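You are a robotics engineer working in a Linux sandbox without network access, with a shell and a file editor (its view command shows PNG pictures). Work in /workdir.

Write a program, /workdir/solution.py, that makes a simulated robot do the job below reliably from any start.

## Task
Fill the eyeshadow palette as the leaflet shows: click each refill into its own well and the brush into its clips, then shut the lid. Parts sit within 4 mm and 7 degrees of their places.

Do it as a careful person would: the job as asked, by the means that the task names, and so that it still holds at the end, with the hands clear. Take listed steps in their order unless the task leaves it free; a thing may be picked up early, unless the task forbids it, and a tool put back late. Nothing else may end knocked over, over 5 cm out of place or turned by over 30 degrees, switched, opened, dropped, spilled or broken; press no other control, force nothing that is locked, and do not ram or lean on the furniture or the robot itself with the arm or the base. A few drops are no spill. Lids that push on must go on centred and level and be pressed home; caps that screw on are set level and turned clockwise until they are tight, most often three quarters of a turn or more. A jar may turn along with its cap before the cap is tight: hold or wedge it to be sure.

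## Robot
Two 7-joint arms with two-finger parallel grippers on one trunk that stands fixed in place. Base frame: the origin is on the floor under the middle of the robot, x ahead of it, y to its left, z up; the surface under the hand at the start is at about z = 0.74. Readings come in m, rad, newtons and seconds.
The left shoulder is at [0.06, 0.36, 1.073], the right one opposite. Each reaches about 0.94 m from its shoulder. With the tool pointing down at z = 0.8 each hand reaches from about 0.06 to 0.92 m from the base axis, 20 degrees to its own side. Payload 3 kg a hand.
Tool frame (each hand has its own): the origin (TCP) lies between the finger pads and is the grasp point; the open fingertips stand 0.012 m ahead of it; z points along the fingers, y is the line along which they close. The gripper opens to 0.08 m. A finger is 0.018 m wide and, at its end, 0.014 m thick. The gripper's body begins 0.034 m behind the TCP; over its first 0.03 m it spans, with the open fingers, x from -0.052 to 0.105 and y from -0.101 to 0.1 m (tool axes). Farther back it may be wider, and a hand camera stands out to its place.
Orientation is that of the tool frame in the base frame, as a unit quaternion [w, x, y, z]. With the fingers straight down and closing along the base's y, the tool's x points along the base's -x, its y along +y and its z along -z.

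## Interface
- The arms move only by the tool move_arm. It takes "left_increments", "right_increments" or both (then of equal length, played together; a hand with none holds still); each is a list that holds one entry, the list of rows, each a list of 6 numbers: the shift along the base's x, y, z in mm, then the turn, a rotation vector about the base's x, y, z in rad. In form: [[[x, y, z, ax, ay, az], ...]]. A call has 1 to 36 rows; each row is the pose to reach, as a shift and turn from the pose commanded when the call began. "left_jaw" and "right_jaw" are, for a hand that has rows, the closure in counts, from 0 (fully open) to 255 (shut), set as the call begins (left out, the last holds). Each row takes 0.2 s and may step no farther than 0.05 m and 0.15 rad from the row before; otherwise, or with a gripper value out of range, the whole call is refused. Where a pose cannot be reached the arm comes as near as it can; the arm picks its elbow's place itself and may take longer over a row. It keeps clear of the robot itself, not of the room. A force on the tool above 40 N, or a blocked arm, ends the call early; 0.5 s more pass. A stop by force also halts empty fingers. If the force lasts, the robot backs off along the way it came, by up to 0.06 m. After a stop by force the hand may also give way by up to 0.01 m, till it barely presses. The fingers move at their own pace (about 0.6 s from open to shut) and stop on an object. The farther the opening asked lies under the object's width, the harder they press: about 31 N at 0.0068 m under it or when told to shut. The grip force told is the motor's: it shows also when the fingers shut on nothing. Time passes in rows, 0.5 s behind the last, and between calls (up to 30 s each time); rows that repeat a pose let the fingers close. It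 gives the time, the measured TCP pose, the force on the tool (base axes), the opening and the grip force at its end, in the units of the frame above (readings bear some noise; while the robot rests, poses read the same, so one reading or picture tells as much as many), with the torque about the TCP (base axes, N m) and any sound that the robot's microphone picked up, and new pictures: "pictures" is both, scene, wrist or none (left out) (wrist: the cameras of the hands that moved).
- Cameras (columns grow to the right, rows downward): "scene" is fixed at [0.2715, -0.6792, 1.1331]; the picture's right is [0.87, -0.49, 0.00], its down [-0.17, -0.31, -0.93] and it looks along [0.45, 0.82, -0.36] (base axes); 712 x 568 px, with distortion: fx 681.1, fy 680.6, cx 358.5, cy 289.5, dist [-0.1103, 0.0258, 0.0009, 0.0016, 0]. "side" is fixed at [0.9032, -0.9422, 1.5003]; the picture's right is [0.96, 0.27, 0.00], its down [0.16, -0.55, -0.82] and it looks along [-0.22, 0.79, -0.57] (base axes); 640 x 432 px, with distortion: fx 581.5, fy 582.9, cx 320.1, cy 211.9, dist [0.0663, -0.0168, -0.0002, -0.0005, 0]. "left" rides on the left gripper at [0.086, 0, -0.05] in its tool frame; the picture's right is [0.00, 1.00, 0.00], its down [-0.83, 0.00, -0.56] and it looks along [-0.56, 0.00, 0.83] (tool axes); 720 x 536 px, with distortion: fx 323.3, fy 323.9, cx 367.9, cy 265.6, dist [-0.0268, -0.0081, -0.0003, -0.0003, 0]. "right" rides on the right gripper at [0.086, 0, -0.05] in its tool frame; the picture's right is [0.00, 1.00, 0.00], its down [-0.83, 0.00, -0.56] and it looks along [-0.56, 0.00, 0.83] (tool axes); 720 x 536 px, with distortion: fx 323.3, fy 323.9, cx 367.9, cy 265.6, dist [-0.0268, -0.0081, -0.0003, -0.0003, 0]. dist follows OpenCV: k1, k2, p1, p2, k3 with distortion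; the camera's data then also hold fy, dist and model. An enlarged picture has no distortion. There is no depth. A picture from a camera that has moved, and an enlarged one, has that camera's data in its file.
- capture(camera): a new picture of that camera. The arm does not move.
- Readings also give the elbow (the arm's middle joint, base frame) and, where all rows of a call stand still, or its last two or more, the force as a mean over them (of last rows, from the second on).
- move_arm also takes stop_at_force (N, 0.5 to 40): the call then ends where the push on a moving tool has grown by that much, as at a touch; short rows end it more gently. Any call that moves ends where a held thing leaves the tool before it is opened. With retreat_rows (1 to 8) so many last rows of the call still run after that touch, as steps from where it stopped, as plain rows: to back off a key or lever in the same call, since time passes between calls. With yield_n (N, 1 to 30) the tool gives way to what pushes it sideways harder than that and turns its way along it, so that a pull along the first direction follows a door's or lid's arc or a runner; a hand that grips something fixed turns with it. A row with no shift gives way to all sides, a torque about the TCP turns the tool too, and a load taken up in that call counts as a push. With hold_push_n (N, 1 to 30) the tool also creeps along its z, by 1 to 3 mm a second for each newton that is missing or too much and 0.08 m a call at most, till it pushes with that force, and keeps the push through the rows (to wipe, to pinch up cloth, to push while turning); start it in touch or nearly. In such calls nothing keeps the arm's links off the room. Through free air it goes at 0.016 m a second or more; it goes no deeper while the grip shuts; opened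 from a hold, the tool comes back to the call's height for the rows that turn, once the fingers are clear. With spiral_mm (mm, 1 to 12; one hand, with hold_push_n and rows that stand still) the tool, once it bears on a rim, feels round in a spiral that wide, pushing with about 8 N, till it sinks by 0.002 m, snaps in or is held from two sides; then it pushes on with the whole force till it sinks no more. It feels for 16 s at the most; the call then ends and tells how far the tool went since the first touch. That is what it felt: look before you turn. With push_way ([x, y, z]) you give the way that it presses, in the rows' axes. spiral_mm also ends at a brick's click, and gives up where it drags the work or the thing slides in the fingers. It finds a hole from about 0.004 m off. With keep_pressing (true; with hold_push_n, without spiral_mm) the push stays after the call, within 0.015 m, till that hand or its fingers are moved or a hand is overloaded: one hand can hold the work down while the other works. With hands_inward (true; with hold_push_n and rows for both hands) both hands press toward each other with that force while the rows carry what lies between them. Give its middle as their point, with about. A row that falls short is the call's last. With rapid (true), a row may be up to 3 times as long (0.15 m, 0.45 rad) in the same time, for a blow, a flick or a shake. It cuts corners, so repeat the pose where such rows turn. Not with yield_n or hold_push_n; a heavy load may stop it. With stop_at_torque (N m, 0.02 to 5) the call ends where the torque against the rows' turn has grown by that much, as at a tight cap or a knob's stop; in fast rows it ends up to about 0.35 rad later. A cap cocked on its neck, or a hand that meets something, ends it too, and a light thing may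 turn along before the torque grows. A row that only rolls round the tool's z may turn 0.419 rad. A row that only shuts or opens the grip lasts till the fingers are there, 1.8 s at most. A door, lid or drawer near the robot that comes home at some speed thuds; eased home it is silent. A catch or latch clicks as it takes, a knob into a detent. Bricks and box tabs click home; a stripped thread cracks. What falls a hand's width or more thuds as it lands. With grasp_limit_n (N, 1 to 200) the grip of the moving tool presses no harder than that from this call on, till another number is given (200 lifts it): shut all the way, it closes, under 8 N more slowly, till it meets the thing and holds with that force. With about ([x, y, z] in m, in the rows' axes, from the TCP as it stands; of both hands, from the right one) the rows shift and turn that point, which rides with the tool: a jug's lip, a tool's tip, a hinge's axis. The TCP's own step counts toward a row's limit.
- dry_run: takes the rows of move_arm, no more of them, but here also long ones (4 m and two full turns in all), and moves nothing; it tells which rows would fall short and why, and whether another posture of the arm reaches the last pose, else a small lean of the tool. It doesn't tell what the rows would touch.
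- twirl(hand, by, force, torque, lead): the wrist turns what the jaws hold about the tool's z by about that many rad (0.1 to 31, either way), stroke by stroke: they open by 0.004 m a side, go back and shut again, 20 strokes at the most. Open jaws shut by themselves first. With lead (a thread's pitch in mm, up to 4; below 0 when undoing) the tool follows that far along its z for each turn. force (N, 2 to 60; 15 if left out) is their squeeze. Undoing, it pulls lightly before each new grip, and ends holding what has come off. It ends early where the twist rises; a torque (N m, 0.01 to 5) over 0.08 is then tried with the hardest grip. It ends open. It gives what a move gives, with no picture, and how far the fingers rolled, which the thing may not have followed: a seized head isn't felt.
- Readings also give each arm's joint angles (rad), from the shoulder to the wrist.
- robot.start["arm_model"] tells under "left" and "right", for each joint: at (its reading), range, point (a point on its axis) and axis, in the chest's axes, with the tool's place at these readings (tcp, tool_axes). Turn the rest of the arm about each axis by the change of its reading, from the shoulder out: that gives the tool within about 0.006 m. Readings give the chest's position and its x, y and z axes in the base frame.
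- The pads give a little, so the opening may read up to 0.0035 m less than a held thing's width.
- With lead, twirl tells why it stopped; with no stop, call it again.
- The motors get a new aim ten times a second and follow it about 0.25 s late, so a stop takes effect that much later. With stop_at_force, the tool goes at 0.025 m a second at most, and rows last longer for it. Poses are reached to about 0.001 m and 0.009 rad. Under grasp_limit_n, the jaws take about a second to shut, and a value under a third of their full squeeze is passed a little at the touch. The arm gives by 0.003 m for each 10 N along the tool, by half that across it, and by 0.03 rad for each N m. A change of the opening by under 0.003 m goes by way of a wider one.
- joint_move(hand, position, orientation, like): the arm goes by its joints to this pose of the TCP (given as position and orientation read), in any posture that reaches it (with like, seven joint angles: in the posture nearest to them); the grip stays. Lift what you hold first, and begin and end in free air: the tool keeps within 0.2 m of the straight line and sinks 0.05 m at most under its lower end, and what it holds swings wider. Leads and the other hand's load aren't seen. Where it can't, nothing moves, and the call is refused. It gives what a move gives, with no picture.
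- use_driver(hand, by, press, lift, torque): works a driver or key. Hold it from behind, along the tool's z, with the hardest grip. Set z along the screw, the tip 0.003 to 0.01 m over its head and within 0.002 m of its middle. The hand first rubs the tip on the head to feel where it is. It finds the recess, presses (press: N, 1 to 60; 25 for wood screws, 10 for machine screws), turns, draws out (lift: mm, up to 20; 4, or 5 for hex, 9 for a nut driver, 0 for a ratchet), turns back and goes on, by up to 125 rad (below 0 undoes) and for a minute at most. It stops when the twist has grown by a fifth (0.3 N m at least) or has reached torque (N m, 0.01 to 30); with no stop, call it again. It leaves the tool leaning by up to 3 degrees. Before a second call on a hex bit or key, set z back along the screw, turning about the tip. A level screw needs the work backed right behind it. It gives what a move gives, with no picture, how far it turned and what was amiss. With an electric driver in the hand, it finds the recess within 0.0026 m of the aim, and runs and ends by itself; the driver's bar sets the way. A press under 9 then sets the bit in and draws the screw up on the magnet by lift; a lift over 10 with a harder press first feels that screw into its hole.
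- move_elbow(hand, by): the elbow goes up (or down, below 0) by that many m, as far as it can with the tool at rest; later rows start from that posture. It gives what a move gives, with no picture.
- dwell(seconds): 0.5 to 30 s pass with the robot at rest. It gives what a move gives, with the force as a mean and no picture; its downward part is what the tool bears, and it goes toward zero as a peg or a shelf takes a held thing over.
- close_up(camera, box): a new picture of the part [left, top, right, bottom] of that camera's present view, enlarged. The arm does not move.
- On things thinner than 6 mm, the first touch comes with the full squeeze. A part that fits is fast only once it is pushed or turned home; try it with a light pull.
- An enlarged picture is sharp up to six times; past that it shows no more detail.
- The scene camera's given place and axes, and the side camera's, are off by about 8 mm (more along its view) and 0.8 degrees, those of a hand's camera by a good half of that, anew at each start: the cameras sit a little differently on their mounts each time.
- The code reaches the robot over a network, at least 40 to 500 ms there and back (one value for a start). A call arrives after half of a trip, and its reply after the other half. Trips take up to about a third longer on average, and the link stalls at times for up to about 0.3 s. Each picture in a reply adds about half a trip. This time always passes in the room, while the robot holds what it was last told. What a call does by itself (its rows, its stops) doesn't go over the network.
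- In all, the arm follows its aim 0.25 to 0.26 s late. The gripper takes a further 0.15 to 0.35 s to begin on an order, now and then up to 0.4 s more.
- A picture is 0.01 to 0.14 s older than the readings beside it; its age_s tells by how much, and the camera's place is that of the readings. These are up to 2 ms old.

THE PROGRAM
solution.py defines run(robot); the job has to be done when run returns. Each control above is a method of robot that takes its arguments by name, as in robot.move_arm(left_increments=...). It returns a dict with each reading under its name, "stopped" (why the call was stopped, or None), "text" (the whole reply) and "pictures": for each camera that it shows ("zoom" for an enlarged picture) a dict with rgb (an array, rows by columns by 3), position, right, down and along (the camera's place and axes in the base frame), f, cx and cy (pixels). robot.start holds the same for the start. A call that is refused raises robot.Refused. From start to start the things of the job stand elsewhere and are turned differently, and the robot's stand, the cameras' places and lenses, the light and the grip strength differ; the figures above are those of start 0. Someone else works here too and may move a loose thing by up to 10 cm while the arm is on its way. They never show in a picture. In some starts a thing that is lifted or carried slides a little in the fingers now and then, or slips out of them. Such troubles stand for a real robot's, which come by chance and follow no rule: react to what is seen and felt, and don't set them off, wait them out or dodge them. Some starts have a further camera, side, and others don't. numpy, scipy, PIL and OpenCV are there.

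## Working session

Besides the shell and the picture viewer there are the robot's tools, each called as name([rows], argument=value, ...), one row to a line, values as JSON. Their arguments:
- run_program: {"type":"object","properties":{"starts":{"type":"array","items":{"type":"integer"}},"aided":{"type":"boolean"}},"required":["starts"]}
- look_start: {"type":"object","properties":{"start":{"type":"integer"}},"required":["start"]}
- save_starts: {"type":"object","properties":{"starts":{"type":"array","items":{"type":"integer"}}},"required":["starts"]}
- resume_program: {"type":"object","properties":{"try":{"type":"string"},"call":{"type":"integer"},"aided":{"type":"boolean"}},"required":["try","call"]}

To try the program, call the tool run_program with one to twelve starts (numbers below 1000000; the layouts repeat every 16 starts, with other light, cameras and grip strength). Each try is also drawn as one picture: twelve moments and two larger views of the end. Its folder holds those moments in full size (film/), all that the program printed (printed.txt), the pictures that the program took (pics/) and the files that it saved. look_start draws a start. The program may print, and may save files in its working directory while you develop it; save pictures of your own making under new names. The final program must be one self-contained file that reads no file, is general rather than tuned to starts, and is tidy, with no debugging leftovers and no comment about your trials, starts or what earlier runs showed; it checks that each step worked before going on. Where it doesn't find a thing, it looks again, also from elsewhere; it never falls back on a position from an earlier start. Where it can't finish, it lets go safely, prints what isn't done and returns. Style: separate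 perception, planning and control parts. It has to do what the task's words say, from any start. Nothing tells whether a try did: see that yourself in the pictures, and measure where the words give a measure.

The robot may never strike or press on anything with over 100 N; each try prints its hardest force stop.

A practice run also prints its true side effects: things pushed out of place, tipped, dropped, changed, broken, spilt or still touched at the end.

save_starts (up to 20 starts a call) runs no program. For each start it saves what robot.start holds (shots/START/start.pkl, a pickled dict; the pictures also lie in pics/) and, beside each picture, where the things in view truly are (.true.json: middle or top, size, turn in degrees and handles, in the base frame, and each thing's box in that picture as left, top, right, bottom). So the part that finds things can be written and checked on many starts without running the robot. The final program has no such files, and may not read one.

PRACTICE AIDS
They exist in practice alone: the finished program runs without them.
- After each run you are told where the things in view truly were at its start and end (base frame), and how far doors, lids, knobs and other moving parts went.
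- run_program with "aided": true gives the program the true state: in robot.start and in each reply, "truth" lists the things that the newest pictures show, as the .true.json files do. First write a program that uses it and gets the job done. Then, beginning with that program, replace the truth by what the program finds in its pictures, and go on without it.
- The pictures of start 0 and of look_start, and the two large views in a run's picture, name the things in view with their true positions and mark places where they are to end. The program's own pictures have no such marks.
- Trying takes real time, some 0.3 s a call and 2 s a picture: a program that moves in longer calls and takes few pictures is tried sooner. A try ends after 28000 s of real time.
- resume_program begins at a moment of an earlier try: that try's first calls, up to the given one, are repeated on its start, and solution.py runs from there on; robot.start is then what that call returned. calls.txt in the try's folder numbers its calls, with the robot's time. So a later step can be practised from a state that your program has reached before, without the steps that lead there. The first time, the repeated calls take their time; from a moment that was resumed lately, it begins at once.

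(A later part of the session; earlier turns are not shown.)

```bash
cd /workdir; sed -n 1,69p runs/017_start19/log.txt | cut -c1-220; echo; sed -n 60,110p runs/017_start31/log.txt | cut -c1-220
```

```text
 calib [603.8 155.2 753.2] tilt 0.0 yaw -1 0.57 [array([-0.8, -4.7,  8.6]), array([-1.5, -1.5,  2.3])]
 examine 43 pink 1 [ 826.3 -161.9  745.8] tilt 0.1 yaw -11 [0.826, -0.161, 0.747]
 examine 45 teal 1 [664.7 -57.5 753.9] tilt 0.1 yaw 2 [0.664, -0.057, 0.756]
 examine 49 brush 3 [730.1  73.4 743.7] tilt 0.1 yaw -2 [0.73, 0.074, 0.745]
 examine 53 cream 3 [568.1 271.  745.8] tilt 0.3 yaw -21 [0.568, 0.272, 0.747]
 examine 55 orange 1 [657.3 279.  745. ] tilt 2.2 yaw 153 [0.657, 0.28, 0.747]
 examine 58 brown 1 [913.1 400.3 747.8] tilt 0.4 yaw -3 [0.913, 0.4, 0.747]
 examine 60 purple 1 [656.9 537.1 747.3] tilt 0.2 yaw -17 [0.657, 0.537, 0.747]
done: finding the things
 shove 60 purple [656.9 537.1 747.3] tilt 0.2 yaw -17 3.342712044924397 left [ 0.66  0.54  0.77  0.52 -0.    1.57] [-0.04 -0.    0.  ] True
  press True 0.769 [0.5, -0.3, 0.0]
  dragged [-39.95  -2.06   0.     0.     0.     0.  ] [ 618.6   536.2   768.9   524.93   -2.97 1564.94] [0.8, 0.1, 3.0] t: 174.7 left_position: [0.6186, 0.5362, 0.7689] left_orientation: [0.184, -0.681, 0.685, 0.183] lef
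  shoved to 68 [618.6 535.3 747.3] tilt 0.2 yaw -17
 examine 72 purple 1 [622.4 533.6 747.1] tilt 0.0 yaw 73 [0.622, 0.533, 0.747]
 pick 72 purple left grip[ 1.2  0.  14.8] p-24.0 [ 0.62  0.53  0.76  0.4  -0.12  1.27] 1.17
  held w 0.0311 [622.  532.9 747.3] tilt 0.3 yaw 73
  aim 80 grip[ 0.8  0.2 14.7] p-23.8 miss [ 3.35 -0.32 18.47] [-0.2 -0.2  0.4] drop 5.3
setback: the purple is not seen between the fingers
 lay 84 7
 examine 92 purple 1 [541.1  30.4 747.6] tilt 0.3 yaw 0 [0.541, 0.03, 0.747]
 pick 92 purple left grip[ 0.  0. 10.] p-0.0 [ 0.54  0.03  0.76 -0.   -0.01  0.  ] 0.18
  held w 0.0309 [541.1  30.  747.4] tilt 0.2 yaw 0
  aim 101 grip[ 1.6 -0.6 10.3] p0.4 miss [-1.41 -0.   20.04] [-0.1 -0.5 -0.2] drop 5.3
  aim 104 grip[ 1.2  0.5 10.1] p0.3 miss [-0.26  0.7   1.09] [-0.   0.   0.3] drop 5.3
  aim 106 grip[ 1.1  0.5 10.2] p0.3 miss [-0.22  0.7   1.14] [-0.   0.   0.2] drop 5.3
  aim 108 grip[ 1.5  0.2 10.2] p0.2 miss [-0.36  0.24 -1.07] [-0.   0.2 -0.3] drop 5.3
  before press [0.17 1.8  0.35]
   call 114 move_arm stopped in row 11 (left hand): F; the commanded  ['heard: snap']
  press True 0.7755 [-0.4, -0.9, -0.6]
done: putting in the purple
 pick 115 pink right grip[ 0.5  0.  15.8] p-8.0 [ 0.83 -0.16  0.76  0.14 -0.03  1.38] 0.93
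  held w 0.0311 [ 826.2 -161.7  745.2] tilt 0.2 yaw -11
  aim 126 grip[-1.5 -1.1 15.5] p-8.3 miss [ 2.97 -0.09 20.17] [ 0.1  0.3 -0.6] drop 6.3
  aim 129 grip[-1.2 -1.  15.1] p-8.3 miss [-0.19  1.3   1.14] [-0.2  0.1  0.1] drop 6.3
  aim 131 grip[-1.  -0.7 15. ] p-8.3 miss [-0.24  1.26  1.12] [-0.3  0.2 -0. ] drop 6.3
  aim 133 grip[-1.2 -0.9 15.1] p-8.3 miss [-0.11  1.24  1.29] [ 0.2  0.1 -0.1] drop 6.3
  aim 135 grip[-1.1 -0.8 15.2] p-8.4 miss [-0.08  1.23  1.31] [ 0.  -0.4 -0. ] drop 6.3
  aim 137 grip[-0.7 -0.7 15. ] p-8.4 miss [-0.31  0.64  1.52] [ 0.4 -0.1  0. ] drop 6.3
  aim 139 grip[-0.6 -0.8 15. ] p-8.3 miss [-0.12  0.66  1.11] [-0.2  0.  -0.1] drop 6.3
  before press [0.63 1.69 2.46]
   call 146 move_arm stopped in row 7 (right hand): F; the commanded  ['heard: snap']
  press True 0.7756 [-0.5, 0.6, 1.3]
done: putting in the pink
 pick 147 cream left grip[ 0.   0.  14.8] p-0.0 [ 0.57  0.27  0.76 -0.    0.01 -0.36] 0.39
  held w 0.0309 [568.  272.7 747.6] tilt 0.4 yaw -21
  aim 157 grip[-0.1  0.2 15.2] p-0.5 miss [ 0.39  0.03 16.88] [ 0.2  0.2 -0.4] drop 5.3
  aim 160 grip[-0.1  0.3 15.3] p-0.6 miss [-0.86 -0.26  0.68] [ 0.2 -0.   0.3] drop 5.3
  aim 162 grip[ 0.2  0.1 15.1] p-0.6 miss [ 0.44  0.83 -0.87] [-0.4  0.2 -0.3] drop 5.3
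  aim 164 grip[ 0.1  0.3 15.2] p-0.7 miss [0.23 0.07 0.38] [ 0.2  0.  -0.2] drop 5.3
  before press [0.17 1.6  0.3 ]
   call 170 move_arm stopped in row 14 (left hand): F; the commanded  ['heard: snap']
  press True 0.7755 [0.4, -0.5, 1.1]
done: putting in the cream
 pick 171 teal left grip[ 0.  0. 10.] p-0.0 [ 0.66 -0.06  0.76 -0.    0.    0.04] 0.2
  held w 0.0312 [663.7 -56.6 756.5] tilt 2.2 yaw 2
  aim 179 grip[ 0.5 -0.2  9.4] p2.8 miss [-0.33  0.83 20.81] [ 0.1 -2.7 -0.2] drop 5.3
  aim 182 grip[0.4 0.6 9.5] p2.8 miss [-0.35  0.25 -0.02] [-0.7  0.3  0. ] drop 5.3
  before press [0.13 1.96 0.15]
   call 188 move_arm stopped in row 10 (left hand): F; the commanded  ['heard: snap']
  press True 0.7755 [1.2, -0.2, -0.7]
done: putting in the teal
 shove 189 brown [913.1 400.3 747.8] tilt 0.4 yaw -3 2.576009157736172 left [ 0.92  0.4   0.78 -0.35 -0.52 -1.31] [-0.13  0.01  0.  ] True
  press True 0.773 [-0.2, 0.0, 0.2]
  dragged [-134.83    6.8     0.      0.      0.      0.  ] [  784.1    409.     760.7   -344.71  -511.76 -1304.22] [1.5, -1.1, 3.0] t: 452.6 left_position: [0.7841, 0.409, 0.7607] left_orientation: [0.303, 0.578, 0.757,
  shoved to 196 [777.7 407.9 747.8] tilt 0.4 yaw -3
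 examine 204 brown 1 None [0.876, 0.402, 0.747]
 examine 219 brown 1 [876.4 402.5 747.8] tilt 0.2 yaw 87 [0.876, 0.402, 0.747]
 shove 219 brown [876.4 402.5 747.8] tilt 0.2 yaw 87 1.495919314632637 left [ 0.88  0.4   0.77 -0.35 -0.35 -0.79] [-0.08 -0.01  0.  ] True
  press True 0.7691 [-0.2, 0.5, -0.1]

 shove 196 orange [781.4 242.7 745. ] tilt 1.3 yaw -180 1.176997378265178 left [ 0.79  0.23  0.77 -0.17  0.   -0.26] [0.01 0.04 0.  ] True
  press True 0.7686 [-0.4, 0.5, -0.3]
  dragged [ 6.78 39.42  0.    0.    0.    0.  ] [ 793.2   269.2   768.7  -171.1     4.17 -259.66] [-0.9, -1.2, 3.0] t: 450.8 left_position: [0.7932, 0.2692, 0.7687] left_orientation: [0.009, 0.129, 0.988, -0.085] left_fo
  shoved to 204 [788.8 281.5 745. ] tilt 1.3 yaw -180
 examine 207 orange 1 [788.  280.6 747.1] tilt 0.4 yaw -179 [0.788, 0.281, 0.747]
 pick 207 orange left grip[ 0.   0.  14.8] p-0.0 [0.79 0.28 0.76 0.01 0.   0.02] 0.41
  held w 0.0307 [787.9 280.6 747.4] tilt 0.1 yaw 91
  aim 218 grip[-0.2 -0.3 15.5] p0.1 miss [-1.5  -1.13 17.57] [ 0.  -0.2  0.3] drop 5.3
  aim 221 grip[-0.5 -0.5 15.4] p0.4 miss [ 0.4   1.2  -0.16] [ 0.1  0.2 -0.3] drop 5.3
  aim 223 grip[-0.2 -0.2 15.5] p0.3 miss [-0.71 -1.26 -0.52] [-0.1 -0.2  0.1] drop 5.3
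  aim 225 grip[-0.1 -0.5 15.5] p0.1 miss [ 0.49  0.94 -0.93] [-0.   0.1 -0. ] drop 5.3
  aim 227 grip[-0.4 -0.2 15.4] p0.3 miss [ 0.17 -0.52  1.05] [-0.1 -0.2  0. ] drop 5.3
  before press [0.51 1.22 0.66]
   call 233 move_arm stopped in row 11 (left hand): F; the commanded  ['heard: snap']
  press True 0.7755 [-0.2, 0.6, 0.7]
done: putting in the orange
 pick 234 brush right grip[0. 0. 8.] p-0.0 [ 0.67 -0.24  0.76  0.    0.   -0.56] 0.66
  held w 0.0096 [ 668.3 -241.6  753.2] tilt 0.0 yaw 148
  aim 245 grip[ 0.2 -0.   8. ] p-0.4 miss [ 1.47  1.6  21.19] [0.1 0.6 0.1] drop 5.0
  aim 248 grip[-0.4  0.5  7.9] p-0.1 miss [0.99 1.38 0.31] [ 0.1 -0.6 -0.4] drop 5.5
  aim 250 grip[0.2 0.3 7.9] p-0.4 miss [-1.29  0.35  0.29] [ 0.3  0.3 -0.1] drop 5.5
  before press [ 1.69 -0.12  0.42]
  press True 0.7786 [-0.5, 0.2, 2.0]
  press True 0.7784 [-0.4, 0.1, 1.4]
setback: the brush did not snap in
 examine 262 brush 1 None [0.716, 0.041, 0.761]
setback: no hand can get a look
 examine 308 brush 3 None [0.716, 0.041, 0.761]
setback: the brush was not found
setback: no hand can get a look
 examine 360 brush 3 None [0.716, 0.041, 0.761]
setback: the brush was not found
   untwisted left [-0.36 -0.79  0.16  2.82  0.13  1.1  -0.31]
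setback: no hand can get a look
 examine 402 brush 3 None [0.716, 0.041, 0.761]
setback: the brush was not found
setback: no hand can get a look
   untwisted left [-0.45 -0.8   0.24  2.81  0.19  1.12 -0.37]
 examine 451 brush 3 None [0.716, 0.041, 0.761]
setback: the brush was not found
setback: no hand can get a look
 examine 502 brush 3 None [0.716, 0.041, 0.761]
setback: the brush was not found
setback: no hand can get a look
not done: putting in the brush, shutting the lid
```

```bash
cd /workdir; cat src/1_perception.py | sed -n 1,330p
```

```text
# ======================================================================================
# Perception.  A thing is first spotted in views of the table warped as if seen from
# above; then its edges are fitted in enlarged pictures.
# ======================================================================================

# A tint is log(red / green), log(blue / green), log(green), against the white of the case.
TINTS = {"purple": (0.24, 0.59, -1.1), "pink": (0.545, 0.23, -0.65), "cream": (0.025, -0.205, -0.3),
         "teal": (-0.93, 0.0, -0.6), "brown": (0.345, -0.275, -1.3), "orange": (0.54, -0.71, -0.9),
         "mat": (0.0, -0.01, -0.75)}
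MAP_STEP = 2 * MM
MAP_X, MAP_Y = np.arange(0.33, 1.05, MAP_STEP), np.arange(-0.58, 0.68, MAP_STEP)

Edges = namedtuple("Edges", "points along outward response weight", defaults=[1.0])


class Camera:
    """What has been learnt of a hand's camera: how it sits on its mount, and its colour cast."""

    def __init__(self):
        self.mount = np.eye(4)
        self.white = np.zeros(3, np.float32)


class View:
    """A picture without distortion, with its camera and the boxes of the hand in front of it."""

    def __init__(self, picture, camera, hand_boxes):
        self.lens = np.array([[picture["f"], 0, picture["cx"]],
                              [0, picture.get("fy", picture["f"]), picture["cy"]], [0, 0, 1]])
        rgb = np.asarray(picture["rgb"])
        if picture.get("dist") is not None:
            rgb = cv2.undistort(rgb, self.lens, np.asarray(picture["dist"], float))
        logs = np.log(cv2.GaussianBlur(rgb.astype(np.float32), (0, 0), 0.7) + 3)
        self.raw = np.dstack([logs[..., 0] - logs[..., 1], logs[..., 2] - logs[..., 1], logs[..., 1]])
        axes = np.array([picture["right"], picture["down"], picture["along"]]).T
        self.told = frame(picture["position"], Rotation.from_matrix(axes).as_matrix())
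        self.camera, self.hand_boxes = camera, hand_boxes

    @property
    def pose(self):
        return self.told @ self.camera.mount

    @property
    def tints(self):
        return self.raw - self.camera.white

    def pixels(self, points_in_camera):
        scaled = points_in_camera @ self.lens.T
        return scaled[..., :2] / np.maximum(scaled[..., 2:], 1e-6)

    def project(self, points):
        return self.pixels(apply(inverse(self.pose), points))

    def pixels_per_metre(self, point):
        return self.lens[0, 0] / max(apply(inverse(self.pose), point)[2], 0.02)

    def ray(self, pixel):
        return self.pose[:3, :3] @ unit(np.linalg.solve(self.lens, [*pixel, 1.0]))

    def shows(self, points, screens=()):
        pixels = self.project(points)
        inside = ((pixels > 3) & (pixels < np.array(self.raw.shape[1::-1]) - 4)).all(-1)
        return inside & ~blocked(origin(self.pose), points, [*self.hand_boxes, *screens])

    def tints_at(self, points, screens=()):
        """The tints at a grid of points; NaN where the view does not show them."""
        values = sample(self.tints, self.project(points))
        values[~self.shows(points, screens)] = np.nan
        return values


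def sample(image, pixels):
    grid = pixels.astype(np.float32).reshape(-1, pixels.shape[-2], 2)
    values = cv2.remap(image, grid, None, cv2.INTER_LINEAR, borderMode=cv2.BORDER_REPLICATE)
    return values.reshape(pixels.shape[:-1] + image.shape[2:])


def tint_distance(tints, name):
    """How many usual spreads the tints lie from a thing's own."""
    own = np.array(TINTS[name], np.float32)
    spread = (np.array([0.03, 0.05, 0.45]) + np.array([0.09, 0.13, 0]) * np.abs(own)).astype(np.float32)
    return length((tints - own) / spread)


def likeness(tints, name):
    return np.exp(-0.5 * tint_distance(tints, name) ** 2)


def brightness(tints):
    return tints[..., 2]


def whiteness(tints):
    return 2 * tints[..., 1] - tints[..., 0] + tints[..., 2]


def warmth(tints):
    return tints[..., 0] - tints[..., 1]


def grid_on(pose, half, count=9):
    x, y = np.meshgrid(*(np.linspace(-h, h, count) for h in half[:2]))
    return apply(pose, np.dstack([x, y, 0 * x]))


# ---- spotting ------------------------------------------------------------------------

class Overview:
    """Views of the table warped onto a level plane at about the height of the things on it."""

    def __init__(self, views, table, screens=()):
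        self.views, self.table, self.screens = views, table, screens
        x, y = np.meshgrid(MAP_X, MAP_Y)
        points = np.dstack([x, y, np.full_like(x, table + 0.011)])
        self.layers = np.array([view.tints_at(points, screens) for view in views])

    def map(self, feature):
        """A feature of the tints, averaged over the views that show each place."""
        layers = feature(self.layers)
        shown = np.isfinite(layers).sum(0)
        merged = np.nansum(layers, 0) / np.maximum(shown, 1)
        merged[shown == 0] = np.median(merged[shown > 0])
        return merged.astype(np.float32)


def stencil(pattern, yaw, radius):
    """A pattern, given as a function of a thing's own x and y in mm, as a turned kernel."""
    steps = np.arange(-int(radius / MAP_STEP), int(radius / MAP_STEP) + 1) * MAP_STEP / MM
    x, y = np.meshgrid(steps, steps)
    cos, sin = np.cos(yaw), np.sin(yaw)
    return np.asarray(pattern(cos * x + sin * y, cos * y - sin * x), np.float32)


def mean_under(image, pattern, yaw, radius):
    kernel = stencil(pattern, yaw, radius)
    return cv2.filter2D(image, -1, kernel / kernel.sum(), borderType=cv2.BORDER_REPLICATE)


def within(x, y, half_x, half_y):
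    return (np.abs(x) < half_x) & (np.abs(y) < half_y)


def best_spots(score_at, yaws, height, count, apart, least):
    """The poses with the highest scores, given a map of scores for each yaw."""
    best = np.full((len(MAP_Y), len(MAP_X)), -np.inf)
    best_yaw = np.zeros_like(best)
    for yaw in yaws:
        score = score_at(yaw)
        best_yaw[score > best] = yaw
        best = np.maximum(best, score)
    spots = []
    while len(spots) < count and best.max() > least:
        row, column = np.unravel_index(best.argmax(), best.shape)
        spots.append(level(MAP_X[column], MAP_Y[row], height, best_yaw[row, column]))
        best[np.hypot(MAP_X - MAP_X[column], (MAP_Y - MAP_Y[row])[:, None]) < apart] = -np.inf
    return spots


def plate_contrast(image, yaw, half_x, half_y):
    """How much a rectangle stands out from its surroundings, mostly on its weakest side."""
    radius = np.hypot(half_x + 12, half_y + 12) * MM
    steps = []
    for sign in (-1, 1):
        for side in (lambda x, y, at: within(sign * x - half_x - at, y, 4, half_y),
                     lambda x, y, at: within(x, sign * y - half_y - at, half_x, 4)):
            inner = stencil(lambda x, y: side(x, y, -5), yaw, radius)
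            outer = stencil(lambda x, y: side(x, y, 5), yaw, radius)
            steps.append(cv2.filter2D(image, -1, inner / inner.sum() - outer / outer.sum()))
    return 0.7 * np.min(steps, 0) + 0.3 * np.mean(steps, 0)


def spot_case(overview):
    """Likely poses of the case, each of which may still be half a turn off."""
    image = overview.map(whiteness)
    return best_spots(lambda yaw: plate_contrast(image, yaw, *CASE_HALF / MM),
                      np.arange(0, 180, 5) * DEG, overview.table + CASE_HEIGHT, 3, 0.06, 0.1)


def spot_refill(overview, name):
    image = overview.map(lambda tints: likeness(tints, name))
    inner = mean_under(image, lambda x, y: np.hypot(x, y) < 13, 0, 0.04)
    around = mean_under(image, lambda x, y: np.abs(np.hypot(x, y) - 34) < 5, 0, 0.04)
    return best_spots(lambda _: inner - 1.5 * around, [0], overview.table + 0.01, 3, 0.04, 0.08)


def spot_brush(overview):
    """Likely poses of the brush: a dark bar with copper at both ends."""
    light = overview.map(brightness)
    red = overview.map(lambda tints: np.clip(tints[..., 0], 0, 0.35))

    def score_at(yaw):
        def mean(image, x0, y0, half_x):
            return mean_under(image, lambda x, y: within(x - x0, y - y0, half_x, 3), yaw, 0.05)
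        flanks = np.minimum(mean(light, 0, -12, 30), mean(light, 0, 12, 30))
        ends = np.minimum(mean(red, -40, 0, 7), mean(red, 40, 0, 7))
        return np.minimum(flanks - mean(light, 0, 0, 30), 4 * (ends - mean(red, 0, 0, 26)))

    return best_spots(score_at, np.arange(0, 180, 6) * DEG, overview.table + 0.01, 3, 0.05, 0.1)


# ---- fitting edges -------------------------------------------------------------------

def step_in(feature, inside):
    """The response to an edge inside which a feature is higher (inside = 1) or lower (-1)."""
    def response(profiles, _):
        values = np.exp(feature(profiles))
        return inside * (np.roll(values, 2, 1) - np.roll(values, -2, 1)) / values.mean(1, keepdims=True)
    return response


def line_on(own):
    """The response to the first thin line of another colour, going outward over a ground of this tint."""
    def response(profiles, steps_per_mm):
        hue, other = length((profiles - own)[..., :2]), length((profiles - own) * [1, 1, 0.25])
        lines = cv2.morphologyEx(other, cv2.MORPH_TOPHAT, np.ones((1, int(1.6 * steps_per_mm) | 1), np.uint8))
        lines = cv2.GaussianBlur(lines, (31, 1), 0.25 * steps_per_mm)
        inward = range(int(1.1 * steps_per_mm) + 1, int(2.4 * steps_per_mm) + 2)
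        ground = np.mean([np.roll(hue, k, 1) for k in inward], 0) / (0.2 * length(own[:2]) + 0.02)
        earlier = np.max([np.roll(lines, k, 1) for k in inward], 0) / 0.02
        return 0.17 * lines / (lines + 0.05) / (1 + ground ** 4 + earlier ** 4)
    return response


def border_of(own):
    """The response to the border of a patch of this tint against any other colour."""
    def response(profiles, steps_per_mm):
        rgb = np.exp(profiles[..., 2:] + profiles * [1, 1, 0])
        steps = (np.roll(rgb, 2, 1) - np.roll(rgb, -2, 1)) / rgb.mean((1, 2), keepdims=True)
        other = length((profiles - own) * [1, 1, 0.08])
        near = range(2, int(steps_per_mm) + 3)
        inside, outside = (np.min([np.roll(other, side * k, 1) for k in near], 0) for side in (1, -1))
        return length(steps - 0.7 * steps.mean(2, keepdims=True)) * np.clip(outside / (inside + 0.02) - 1, 0, 1)
    return response


def rectangle_edges(pose, half, response, count=9, share=0.8):
    outward = np.repeat([[1, 0, 0], [0, 1, 0], [-1, 0, 0], [0, -1, 0]], count, 0)
    along = np.cross(UP, outward)
    offsets = np.tile(np.linspace(-share, share, count), 4)[:, None]
    points = (outward + along * offsets) * np.array([half[0], half[1], 0])
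    return Edges(apply(pose, points), along @ pose[:3, :3].T, outward @ pose[:3, :3].T, response)


def some_edges(edges, keep):
    return edges._replace(points=edges.points[keep], along=edges.along[keep], outward=edges.outward[keep])


def shown_edges(edges, view, pose, screens=()):
    return some_edges(edges, view.shows(apply(pose, edges.points), screens))


def find_marks(view, tints, in_camera, edges, reach):
    """Looks across each edge for its place in the picture: the model's points, the pixels found,
    the direction across the edge in weighted m per pixel, and whether there was a clear edge."""
    points = apply(in_camera, edges.points)
    pixels = view.pixels(points)
    along = unit(view.pixels(apply(in_camera, edges.points + edges.along * 1e-4)) - pixels)
    across = along[:, ::-1] * [1, -1]
    outward = view.pixels(apply(in_camera, edges.points + edges.outward * 1e-4)) - pixels
    across *= np.where((across * outward).sum(1) < 0, -1, 1)[:, None]
    scale = view.lens[0, 0] / np.maximum(points[:, 2], 0.02)
    step = max(0.1 * MM, 0.6 / scale.mean())
    margin = int(2.4 * MM / step) + 4
    offsets = np.arange(-int(reach / step) - margin, int(reach / step) + margin + 1) * step
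    line = pixels[:, None] + (across * scale[:, None])[:, None] * offsets[:, None]
    profiles = np.mean([sample(tints, line + (along * scale[:, None] * side * 3 * step)[:, None])
                        for side in range(-2, 3)], 0)
    response = edges.response(profiles, MM / step)[:, margin - 1:1 - margin]
    offsets = offsets[margin - 1:1 - margin]
    best = (response * (1 - 0.4 * (offsets / reach) ** 2))[:, 1:-1].argmax(1) + 1
    before, peak, after = (response[np.arange(len(best)), best + k] for k in (-1, 0, 1))
    fine = np.clip(0.5 * (before - after) / np.minimum(before - 2 * peak + after, -1e-9), -1, 1)
    found = pixels + across * (scale * (offsets[best] + fine * step))[:, None]
    return edges.points, found, edges.weight * across / scale[:, None], peak > 0.035


def fit_edges(views, in_camera, edges_in, spread, reaches, tolerance=0.3 * MM):
    """Finds the numbers x, each about 0 within its spread, for which a thing at in_camera(x, view)
    has the edges_in(x, view) where the views show them.  Also gives the share that agrees."""
    x, spread, agreeing = np.zeros(len(spread)), np.array(spread, float), 0.0
    tints = [view.tints for view in views]

    def misses(numbers):
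        return np.concatenate([((view.pixels(apply(in_camera(numbers, view), points)) - found) * across).sum(1)
                               for view, (points, found, across, _) in marks])

    for reach in reaches:
        marks = [(view, find_marks(view, image, in_camera(x, view), edges, reach))
                 for view, image in zip(views, tints) for edges in edges_in(x, view) if len(edges.points)]
        if not marks:
            return x, 0.0
        clear = np.concatenate([mark[3] for _, mark in marks])
        for softness in (reach, reach / 3, reach / 6):
            miss = misses(x)
            slope = np.array([misses(x + nudge) - miss for nudge in np.eye(len(x)) * 1e-6]).T / 1e-6
            weights = clear / (1 + (miss / softness) ** 2) ** 2 / max(tolerance, reach / 4) ** 2
            x = x - np.linalg.solve((slope.T * weights) @ slope + np.diag(spread ** -2),
                                    (slope.T * weights) @ miss + x / spread ** 2)
        agreeing = (clear & (np.abs(misses(x)) < tolerance)).sum() / max(len(clear), 12)
    return x, agreeing


def fit_pose(views, guess, edges_at, spread, reaches, tolerance=0.3 * MM):
    """fit_edges for a pose near a guess; the spread is in mm and degrees, in the thing's own axes."""
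    x, agreeing = fit_edges(views, lambda x, view: inverse(view.pose) @ guess @ twist(x),
                            lambda x, view: edges_at(view, guess @ twist(x)),
                            np.array(spread) * np.repeat([MM, DEG], 3), np.array(reaches) * MM, tolerance)
    return guess @ twist(x), agreeing


# ---- the case ------------------------------------------------------------------------

def case_edges(view, case, filled, screens=()):
    """The rims of the empty wells and the outline of the case's top, as far as they show."""
    screens = [*screens, *grown(case_boxes(case)[1:], MM)]
    screens += [Box(case @ seat_of(name), part_box(name).half + 2 * MM) for name in filled]
    rims = [rectangle_edges(shift(*seat_of(name)[:2, 3]), [WELL_HALF] * 2, step_in(brightness, -1), 7)
            for name in WELLS if name not in filled]
    outline = rectangle_edges(np.eye(4), CASE_HALF, step_in(whiteness, 1), 12)
    return [shown_edges(edges, view, case, screens) for edges in (*rims, outline)]


def fit_case(views, guess, filled, screens=(), rough=False):
    """The pose of the case near a guess, and the share of its edges that agree."""
    def edges_at(view, pose):
        return case_edges(view, pose, filled, screens)

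    if rough:
```

```bash
cd /workdir; cat src/1_perception.py | sed -n 331,600p; cat src/0_geometry.py | sed -n 60,199p
```

```text
        return fit_pose(views, guess, edges_at, [10, 10, 5, 0.01, 0.01, 6], [14, 9, 5, 3, 1.5], 0.6 * MM)
    return fit_pose(views, guess, edges_at, [3, 3, 1, 0.1, 0.1, 2], [4, 2, 1, 0.7])


def orient_case(view, spot, filled, before):
    """The best fit of the case over its quarter turns about a spot.  A full case looks alike from
    both ends, so it is taken to face as it did before."""
    fits = [fit_case([view], spot @ turn(z=k * np.pi / 2), filled, rough=True) for k in range(4)]
    return max(fits, key=lambda fit: fit[1] + (0.06 * len(filled) * fit[0][:3, 0] @ before[:3, 0] if filled else 0))


def calibrate(views, guess):
    """Fits the case and a camera's mount to its views of the empty case from several sides, and
    takes the camera's white from them.  Gives the case's pose and the share of edges that agree."""
    camera = views[0].camera

    def in_camera(x, view):
        return inverse(view.pose @ twist(x[4:])) @ guess @ level(*x[:4])

    x, agreeing = fit_edges(views, in_camera,
                            lambda x, view: case_edges(view, view.pose @ in_camera(x, view), ())[:-1],
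                            [0.01, 0.01, 0.004, 0.05] + [0.008] * 3 + [0.015] * 3,
                            np.array([14, 9, 5, 3, 1.5, 1, 0.7]) * MM)
    case = guess @ level(*x[:4])
    if agreeing > 0.6:
        camera.mount = camera.mount @ twist(x[4:])
        bar = grid_on(case @ shift(9 * MM), (4 * MM, 60 * MM))
        tints = np.array([view.tints_at(bar) for view in views]).reshape(-1, 3)
        camera.white = camera.white + np.nanmedian(tints, 0)
    return case, agreeing


# ---- the refills ---------------------------------------------------------------------

RING_MARKS = 9


def ring_edges(eye, own):
    """The silver ring on a refill's top, but for a side that merges with the outline from this eye."""
    ring = rectangle_edges(shift(z=REFILL_HALF[2]), [RING_HALF] * 2, line_on(own), RING_MARKS, 0.85)
    sight = eye - ring.points
    return some_edges(ring, (sight[:, 2] > 0.02) & (sight[:, 2] > -0.8 * (sight * ring.outward).sum(1)))


def outline_edges(eye, own):
    """The outline of a refill, a box with rounded edges, from an eye in its frame."""
    core, axes, marks = REFILL_HALF - REFILL_ROUNDING, np.eye(3), []
    for (i, j, k), a, b in itertools.product(((0, 1, 2), (1, 2, 0), (2, 0, 1)), (-1, 1), (-1, 1)):
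        if (a * eye[j] > core[j]) != (b * eye[k] > core[k]):
            middle = a * core[j] * axes[j] + b * core[k] * axes[k]
            outward = unit(np.cross(axes[i], eye - middle))
            outward *= np.sign(outward @ middle)
            marks += [(middle + REFILL_ROUNDING * outward + share * core[i] * axes[i], axes[i], outward)
                      for share in np.linspace(-0.8, 0.8, 2 if i == 2 else 4)]
    return Edges(*np.array(marks).transpose(1, 0, 2), border_of(own), 0.35)


def corners_of(outline):
    """The four corners of an outline that is about a quadrilateral, clockwise in the picture."""
    first = outline[length(outline - outline.mean(0)).argmax()]
    third = outline[length(outline - first).argmax()]
    aside = (outline - first) @ ((third - first)[::-1] * [1, -1])
    return np.array([first, outline[aside.argmax()], third, outline[aside.argmin()]], float)


def faces_near(view, name, point, roughest):
    """The corners of the smooth patches of a refill's colour, the nearest to a point first."""
    per_mm = view.pixels_per_metre(point) * MM
    tints = cv2.GaussianBlur(view.tints, (0, 0), 0.2 * per_mm)
    disc = cv2.getStructuringElement(cv2.MORPH_ELLIPSE, (int(1.2 * per_mm) | 1,) * 2)
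    roughness = length(cv2.morphologyEx(tints, cv2.MORPH_GRADIENT, disc) * [1, 1, 0.5])
    mask = ((tint_distance(tints, name) < 4) & (roughness < roughest)).astype(np.uint8)
    mask = cv2.morphologyEx(mask, cv2.MORPH_OPEN, disc, iterations=2)
    faces = [corners_of(outline[:, 0]) for outline in cv2.findContours(mask, cv2.RETR_LIST, cv2.CHAIN_APPROX_NONE)[0]
             if 11 < np.sqrt(cv2.contourArea(outline)) / per_mm < 36]
    return sorted(faces, key=lambda corners: length(corners.mean(0) - view.project(point)))[:3]


def poses_from_face(view, corners, face, half):
    """The two poses at which a refill shows these corners of a face, given in its own frame."""
    model = np.array([(-1, 1, 0), (1, 1, 0), (1, -1, 0), (-1, -1, 0)]) * [*half, 0]
    _, turns, shifts, _ = cv2.solvePnPGeneric(model, corners, view.lens, None, flags=cv2.SOLVEPNP_IPPE)
    return [view.pose @ twist(np.r_[moved[:, 0], turned[:, 0]]) @ inverse(face) for turned, moved in zip(turns, shifts)]


def refill_guesses(view, name, near, upright):
    """Rough poses of a refill near a pose, from a face that is taken for its top or else its underside."""
    face, half = (turn(), 12 * MM) if upright else (turn(x=np.pi), 14 * MM)
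    if upright == (near[:3, 2] @ (origin(view.pose) - origin(near)) > 0):
        yield near
    for roughest in (0.09, 0.05, 0.16):
        for corners in faces_near(view, name, origin(near), roughest):
            yield from (pose for pose in poses_from_face(view, corners, face @ shift(z=REFILL_HALF[2]), (half, half))
                        if length(origin(pose) - origin(near)) < 0.08)


def fit_refill_from(view, name, guess, screens):
    """Fits a refill to its ring, or to its outline too where some of the ring is out of sight.
    Gives a merit, from 0 for a fit that is just good enough to 1, and the pose."""
    face = guess @ shift(z=REFILL_HALF[2] * np.sign(apply(inverse(guess), origin(view.pose))[2]))
    own = np.median(sample(view.tints, view.project(grid_on(face, (0.01, 0.01)))), (0, 1))

    def edges_at(_, pose):
        eye = apply(inverse(pose), origin(view.pose))
        ring, outline = (shown_edges(edges(eye, own), view, pose, screens) for edges in (ring_edges, outline_edges))
        return [ring] if len(ring.points) == 4 * RING_MARKS else [ring, outline]

    if tint_distance(own, name) > 4:
        return -1.0, guess
    pose, agreeing = fit_pose([view], guess, edges_at, [8, 8, 8, 15, 15, 10], [2.5, 1.5, 0.8, 0.5], 0.22 * MM)
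    needed = {0: 0.89, 4 * RING_MARKS: 0.85}.get(len(edges_at(view, pose)[0].points), 0.8)
    return (agreeing - needed) / (1 - needed), pose


def fit_refill(view, name, near, screens=()):
    """The pose of a refill that lies near a pose, however it is turned; None if it isn't seen."""
    for upright in (True, False):
        best = 0.0, None
        for guess in refill_guesses(view, name, near, upright):
            best = max(best, fit_refill_from(view, name, guess, screens), key=lambda fit: fit[0])
            if best[0] > 0.6:
                break
        if best[1] is not None:
            break
    return best[1]


# ---- the brush -----------------------------------------------------------------------

def unlike_handle(tints):
    """Low on the black handle; a shadow on wood is as dark, but warmer."""
    return brightness(tints) + 2 * np.clip(warmth(tints), 0, 0.5)


def brush_facing(view, brush):
    """The direction, across the brush and in its frame, in which it faces a view."""
    return unit(apply(inverse(brush), origin(view.pose)) * [0, 1, 1])


def brush_edges(view, brush):
    """The rims of the two ferrules, and the handle's sides unless they face its own shadow."""
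    axis, facing = np.array([1.0, 0, 0]), brush_facing(view, brush)
    sideways = np.cross(axis, facing)
    places = np.linspace(-0.9, 0.9, 16)[:, None] * HANDLE_HALF * axis
    sides = [Edges(places + outward * BRUSH_RADIUS, np.tile(axis, (16, 1)), np.tile(outward, (16, 1)),
                   step_in(unlike_handle, -1))
             for outward in (sideways, -sideways) if brush[2, :3] @ outward > -0.25]
    angles = np.tile(np.linspace(-0.7, 0.7, 7), 2)[:, None]
    radial = np.cos(angles) * facing + np.sin(angles) * sideways
    ends = np.repeat([axis, -axis], 7, 0)
    rims = Edges(ends * HANDLE_HALF + radial * BRUSH_RADIUS, np.cross(axis, radial), ends,
                 step_in(lambda tints: 2 * tints[..., 0] + 0.3 * tints[..., 2], -1))
    return [shown_edges(edges, view, brush) for edges in (*sides, rims)]


def brush_probes(view, brush):
    """Rows of points in the brush's frame: on the handle, beside it, on its ends and on the ferrules."""
    facing = brush_facing(view, brush)
    sideways = np.cross([1, 0, 0], facing)
    handle, end, ferrule = np.linspace(-27, 27, 9), np.linspace(23, 30.5, 9), np.linspace(33, 40, 9)
    rows = [(handle, 3 * sideways), (handle, -3 * sideways), (handle, 8 * sideways), (handle, -8 * sideways),
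            (end, 5 * facing), (-end, 5 * facing), (ferrule, 5 * facing), (-ferrule, 5 * facing)]
    return np.array([np.outer(places, [1, 0, 0]) + offset for places, offset in rows]) * MM


def copper_contrast(redness):
    """How much redder than the handle's end the duller ferrule is, from the redness along brush_probes."""
    return (redness[..., 6:] - redness[..., 4:6]).min(-1)


def brush_guess(view, near, slopes=(0, -9, 9)):
    """The pose near another at which a view best shows a black bar between copper ends."""
    nudges = np.array(list(itertools.product(np.arange(-24, 25, 2), np.arange(-18, 19, 1.5), [0]))) * MM
    image = cv2.GaussianBlur(np.dstack([unlike_handle(view.tints), view.tints[..., 0]]), (0, 0),
                             0.7 * MM * view.pixels_per_metre(origin(near)))
    scored = []
    for yaw, slope in itertools.product(np.arange(-16, 17, 2) * DEG, np.array(slopes) * DEG):
        pose = near @ turn(z=yaw) @ turn(y=slope)
        points = brush_probes(view, pose).reshape(-1, 3) + nudges[:, None]
        light, red = sample(image, view.project(apply(pose, points))).reshape(-1, 8, 9, 2).mean(2).transpose(2, 0, 1)
        scores = light[:, 2:4].min(1) - light[:, :2].max(1) + 6 * copper_contrast(red) - abs(slope)
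        scored.append((scores.max(), pose @ shift(*nudges[scores.argmax()])))
    return max(scored, key=lambda entry: entry[0])[1]


def fit_brush(views, near):
    """The pose of the brush near another; None if it isn't seen.  A single view tells little of its
    height, which is then taken to be about that of `near`."""
    spread = [5, 5, 7, 0.01, 8, 4] if len(views) > 1 else [4, 3, 1, 0.01, 3, 3]
    best = 0.7, None
    for slopes in (None, [0], [-9, 9]):
        guess = near if slopes is None else brush_guess(views[0], near, slopes)
        pose, agreeing = fit_pose(views, guess, brush_edges, spread, [6, 4, 2.5, 1.5, 1][len(views) == 1:], 0.8 * MM)
        red = np.array([sample(view.tints, view.project(apply(pose, brush_probes(view, pose)))) for view in views])
        if agreeing > best[0] and copper_contrast(red[..., 0].mean(2)).max() > 0.12:
            best = agreeing, pose
        if best[0] > 0.9:
            break
    return best[1]


# ---- the boards, the leaflet and the wall --------------------------------------------

MAT_HALF = BOARD_HALF - 8 * MM


def find_leaflet(overview):
    """The pose of the middle of the leaflet's foot, with x pointing behind it; None if none is seen."""
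    image = overview.map(whiteness)

    def score_at(yaw):
        def mean(x0, y0, half_x, half_y):
            return mean_under(image, lambda x, y: within(x - x0, y - y0, half_x, half_y), yaw, 0.25)
        front = [mean(9, y, 6, 50) - mean(-9, y, 6, 50) for y in (-150, -50, 50, 150)]
        ends = [mean(15, side * 195, 12, 10) - mean(15, side * 230, 12, 10) for side in (-1, 1)]
        return np.mean(front, 0) + np.min(front, 0) + np.min(ends, 0)

    def edges_at(view, pose):
        face = leaflet_face(np.eye(4)) @ shift(z=LEAFLET_SLOPE / 2) @ turn(y=-np.pi / 2)
        edges = rectangle_edges(face, (LEAFLET_SLOPE / 2, LEAFLET_HALF_WIDTH), step_in(whiteness, 1), 24, 0.95)
        return [shown_edges(some_edges(edges, edges.points[:, 2] < 0.13), view, pose)]

    for spot in best_spots(score_at, np.arange(-21, 22, 3) * DEG, overview.table, 1, 0.1, 0.3):
        return fit_pose(overview.views, spot, edges_at, [12, 8, 0.01, 0.01, 0.01, 3], [18, 12, 8, 5, 3], 2 * MM)[0]
    return None


def find_wall(overview):
    """The y at which the table ends against the wall on the left; the nearest likely y if that isn't seen."""
    x, y = np.meshgrid(np.arange(0.45, 0.6, 0.004), np.arange(NEAREST_WALL - 0.02, 0.78, 0.002))
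    points = np.dstack([x, y, np.full_like(x, overview.table)])
    profile = np.ma.masked_invalid([warmth(view.tints_at(points)) for view in overview.views]).mean((0, 2))
    steps = (profile[:-6] - profile[6:]).filled(0)
    return y[steps.argmax() + 3, 0] if steps.max() > 0.2 else NEAREST_WALL


def find_boards(overview):
    """The boxes of the grey boards, and of the cradles that stand on one of them."""
    image = overview.map(lambda tints: likeness(tints, "mat"))

    def score_at(yaw):
        inside = mean_under(image, lambda x, y: within(x, y, *MAT_HALF / MM), yaw, 0.135)
        around = mean_under(image, lambda x, y: within(x, y, *MAT_HALF / MM + 10) & ~within(x, y, *MAT_HALF / MM), yaw, 0.135)
        return inside - around

    def edges_at(view, pose):
        return [shown_edges(rectangle_edges(np.eye(4), MAT_HALF, step_in(warmth, -1), 14), view, pose, overview.screens)]

    boxes = []
    for spot in best_spots(score_at, np.arange(0, 180, 4) * DEG, overview.table + BOARD_HEIGHT, 2, 0.14, 0.45):
        board = fit_pose(overview.views, spot, edges_at, [5, 5, 0.01, 0.01, 0.01, 3], [8, 5, 3], 2 * MM)[0]
        boxes.append(box((-100, 100), (-75, 75), (-9, 0), board))
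        for side in (-1, 1):
            cradles = [box((x - 4, x + 4), (side * 27, side * 50), (0, 11), board) for x in (-28, 28)]
            places = [(apply(cradle.pose, np.outer(np.arange(-6, 7, 3) * MM, [0, 1, 0]))[:, :2]
                       - [MAP_X[0], MAP_Y[0]]) / MAP_STEP for cradle in cradles]
            if sample(image, np.array(places)).mean(1).max() < 0.45:
                boxes += cradles
    return boxes
    return np.arctan2(pose[1, 0], pose[0, 0])


def rotation_vector(axes):
    return Rotation.from_matrix(axes).as_rotvec()


def length(vectors):
    return np.linalg.norm(vectors, axis=-1)


def unit(vectors):
    return vectors / np.maximum(length(vectors), 1e-12)[..., None]


def wrapped(angle, period=2 * np.pi):
    return (angle + period / 2) % period - period / 2


def angle_between(a, b):
    return np.arccos(np.clip(unit(a) @ unit(b), -1, 1))


Box = namedtuple("Box", "pose half")
CORNERS = np.array(list(itertools.product((-1, 1), repeat=3)), float)


def box(x, y, z, pose=np.eye(4)):
    """The box that spans these ranges (in mm) along the axes of the pose."""
    spans = np.array([x, y, z]) * MM
    return Box(pose @ frame(spans.mean(1)), np.abs(spans[:, 1] - spans[:, 0]) / 2)


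def placed(pose, boxes):
    return [Box(pose @ b.pose, b.half) for b in boxes]


def grown(boxes, by):
    return [Box(b.pose, b.half + by) for b in boxes]


def blocked(eye, points, boxes):
    """Which of the points the boxes hide from the eye."""
    hidden = np.zeros(points.shape[:-1], bool)
    for b in boxes:
        start = apply(inverse(b.pose), eye)
        rays = (points - eye) @ b.pose[:3, :3] + 1e-12
        low, high = (-b.half - start) / rays, (b.half - start) / rays
        enters, leaves = np.minimum(low, high).max(-1), np.maximum(low, high).min(-1)
        hidden |= (enters < leaves) & (enters < 1) & (leaves > 0)
    return hidden


def separation(poses_a, half_a, poses_b, half_b):
    """The gap between pairs of boxes, by separating axes; below zero where they overlap."""
    a, b = poses_a[:, :3, :3].transpose(0, 2, 1), poses_b[:, :3, :3].transpose(0, 2, 1)
    crossed = np.cross(a[:, :, None], b[:, None]).reshape(-1, 9, 3)
    axes = np.concatenate([a, b, unit(crossed + 1e-7)], 1)
    apart = np.abs(axes @ (poses_b[:, :3, 3] - poses_a[:, :3, 3])[..., None])
    extent = (np.abs(axes @ poses_a[:, :3, :3]) @ half_a[..., None]
              + np.abs(axes @ poses_b[:, :3, :3]) @ half_b[..., None])
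    return (apart - extent).max((1, 2))


# ======================================================================================
# Shapes.  The case's frame lies in the middle of its top, with x toward the hinge.
# ======================================================================================

TABLE_HEIGHT, NEAREST_WALL = 0.74, 0.57
CASE_HALF = np.array([60.0, 70.0]) * MM
CASE_HEIGHT = 14 * MM
WELL_HALF = 16.48 * MM
WELL_DEPTH = 5 * MM
WELLS = {"purple": (33, -44), "pink": (33, 0), "cream": (33, 44),      # in the leaflet's order
         "teal": (-15, -44), "brown": (-15, 0), "orange": (-15, 44)}
BRUSH, CASE, LID = "brush", "case", "lid"
PARTS = (*WELLS, BRUSH)
CLIP_LINE, CLIP_SPREAD, CLIP_TOP, CLIP_SEAT = -45 * MM, 26 * MM, 9 * MM, 7 * MM
HINGE = 61 * MM
LID_OPEN, LID_LENGTH, LID_THICKNESS = 125 * DEG, 121.5 * MM, 17.4 * MM
REFILL_HALF = np.array([16.0, 16.0, 7.0]) * MM
RING_HALF, REFILL_ROUNDING = 13.75 * MM, 1.25 * MM
BRUSH_RADIUS, HANDLE_HALF, BRUSH_HALF = 5.2 * MM, 31.8 * MM, 58 * MM
BOARD_HALF, BOARD_HEIGHT = np.array([100.0, 75.0]) * MM, 9 * MM
LEAFLET_HALF_WIDTH, LEAFLET_SLOPE, LEAFLET_LEAN = 210 * MM, 297 * MM, 27 * DEG
FINGERTIP = 12 * MM


def seat_of(name):
    """Where a part ends, in the case's frame."""
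    if name == BRUSH:
        return level(CLIP_LINE, 0, CLIP_SEAT, np.pi / 2)
    return shift(*np.array(WELLS[name]) * MM, REFILL_HALF[2] - WELL_DEPTH)


def part_box(name):
    half = np.array([BRUSH_HALF, BRUSH_RADIUS, BRUSH_RADIUS]) if name == BRUSH else REFILL_HALF
    return Box(np.eye(4), half)


def case_boxes(case):
    clips = [box((-54, -36), (side * 23, side * 29), (0, 9), case) for side in (-1, 1)]
    return [box((-60, 60), (-70, 70), (-14, 0), case)] + clips


def lid_frame(case, angle):
    """On the hinge; the lid reaches along -x, and z points out of its outer face."""
    return case @ shift(HINGE) @ turn(y=angle)


def lid_box(lid):
    return box((-LID_LENGTH / MM, 2), (-70, 70), (0, LID_THICKNESS / MM), lid)


def leaflet_face(leaflet):
    """From the middle of the leaflet's foot: z runs up its face, x into it."""
    return leaflet @ turn(y=LEAFLET_LEAN)


def leaflet_boxes(leaflet):
    return [box((0, 5), (-210, 210), (0, 297), leaflet_face(leaflet)),
            box((0, 195), (-210, 210), (0, 4), leaflet),
            box((100, 195), (-210, 210), (0, 190), leaflet)]


def finger_boxes(opening):
    """The two fingertips and then the two shanks, in the tool's frame."""
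    inner = opening / MM / 2
    tips = [box((-9, 9), (s * inner, s * (inner + 14.5)), (-7, 12)) for s in (-1, 1)]
    shanks = [box((-10.5, 10.5), (s * (inner + 5), s * (inner + 26)), (-34, -7)) for s in (-1, 1)]
    return tips + shanks


HAND_BOXES = [box((-20, 20), (-102, 102), (-60, -34)),                      # body
              box((-29, 29), (-104, 104), (-108, -60)),
              box((-53, -25), (-22, 22), (-84, -46)),                       # block
              box((-17, 17), (-15, 15), (-34, 4), shift(86 * MM, 0, -50 * MM) @ turn(y=-34 * DEG)),
              box((25, 85), (-7, 7), (-100, -66)),                          # camera and its strut
              box((-45, 45), (-90, 100), (-155, -108)),                     # last link
              box((-45, 45), (-45, 45), (-260, -155))]
```

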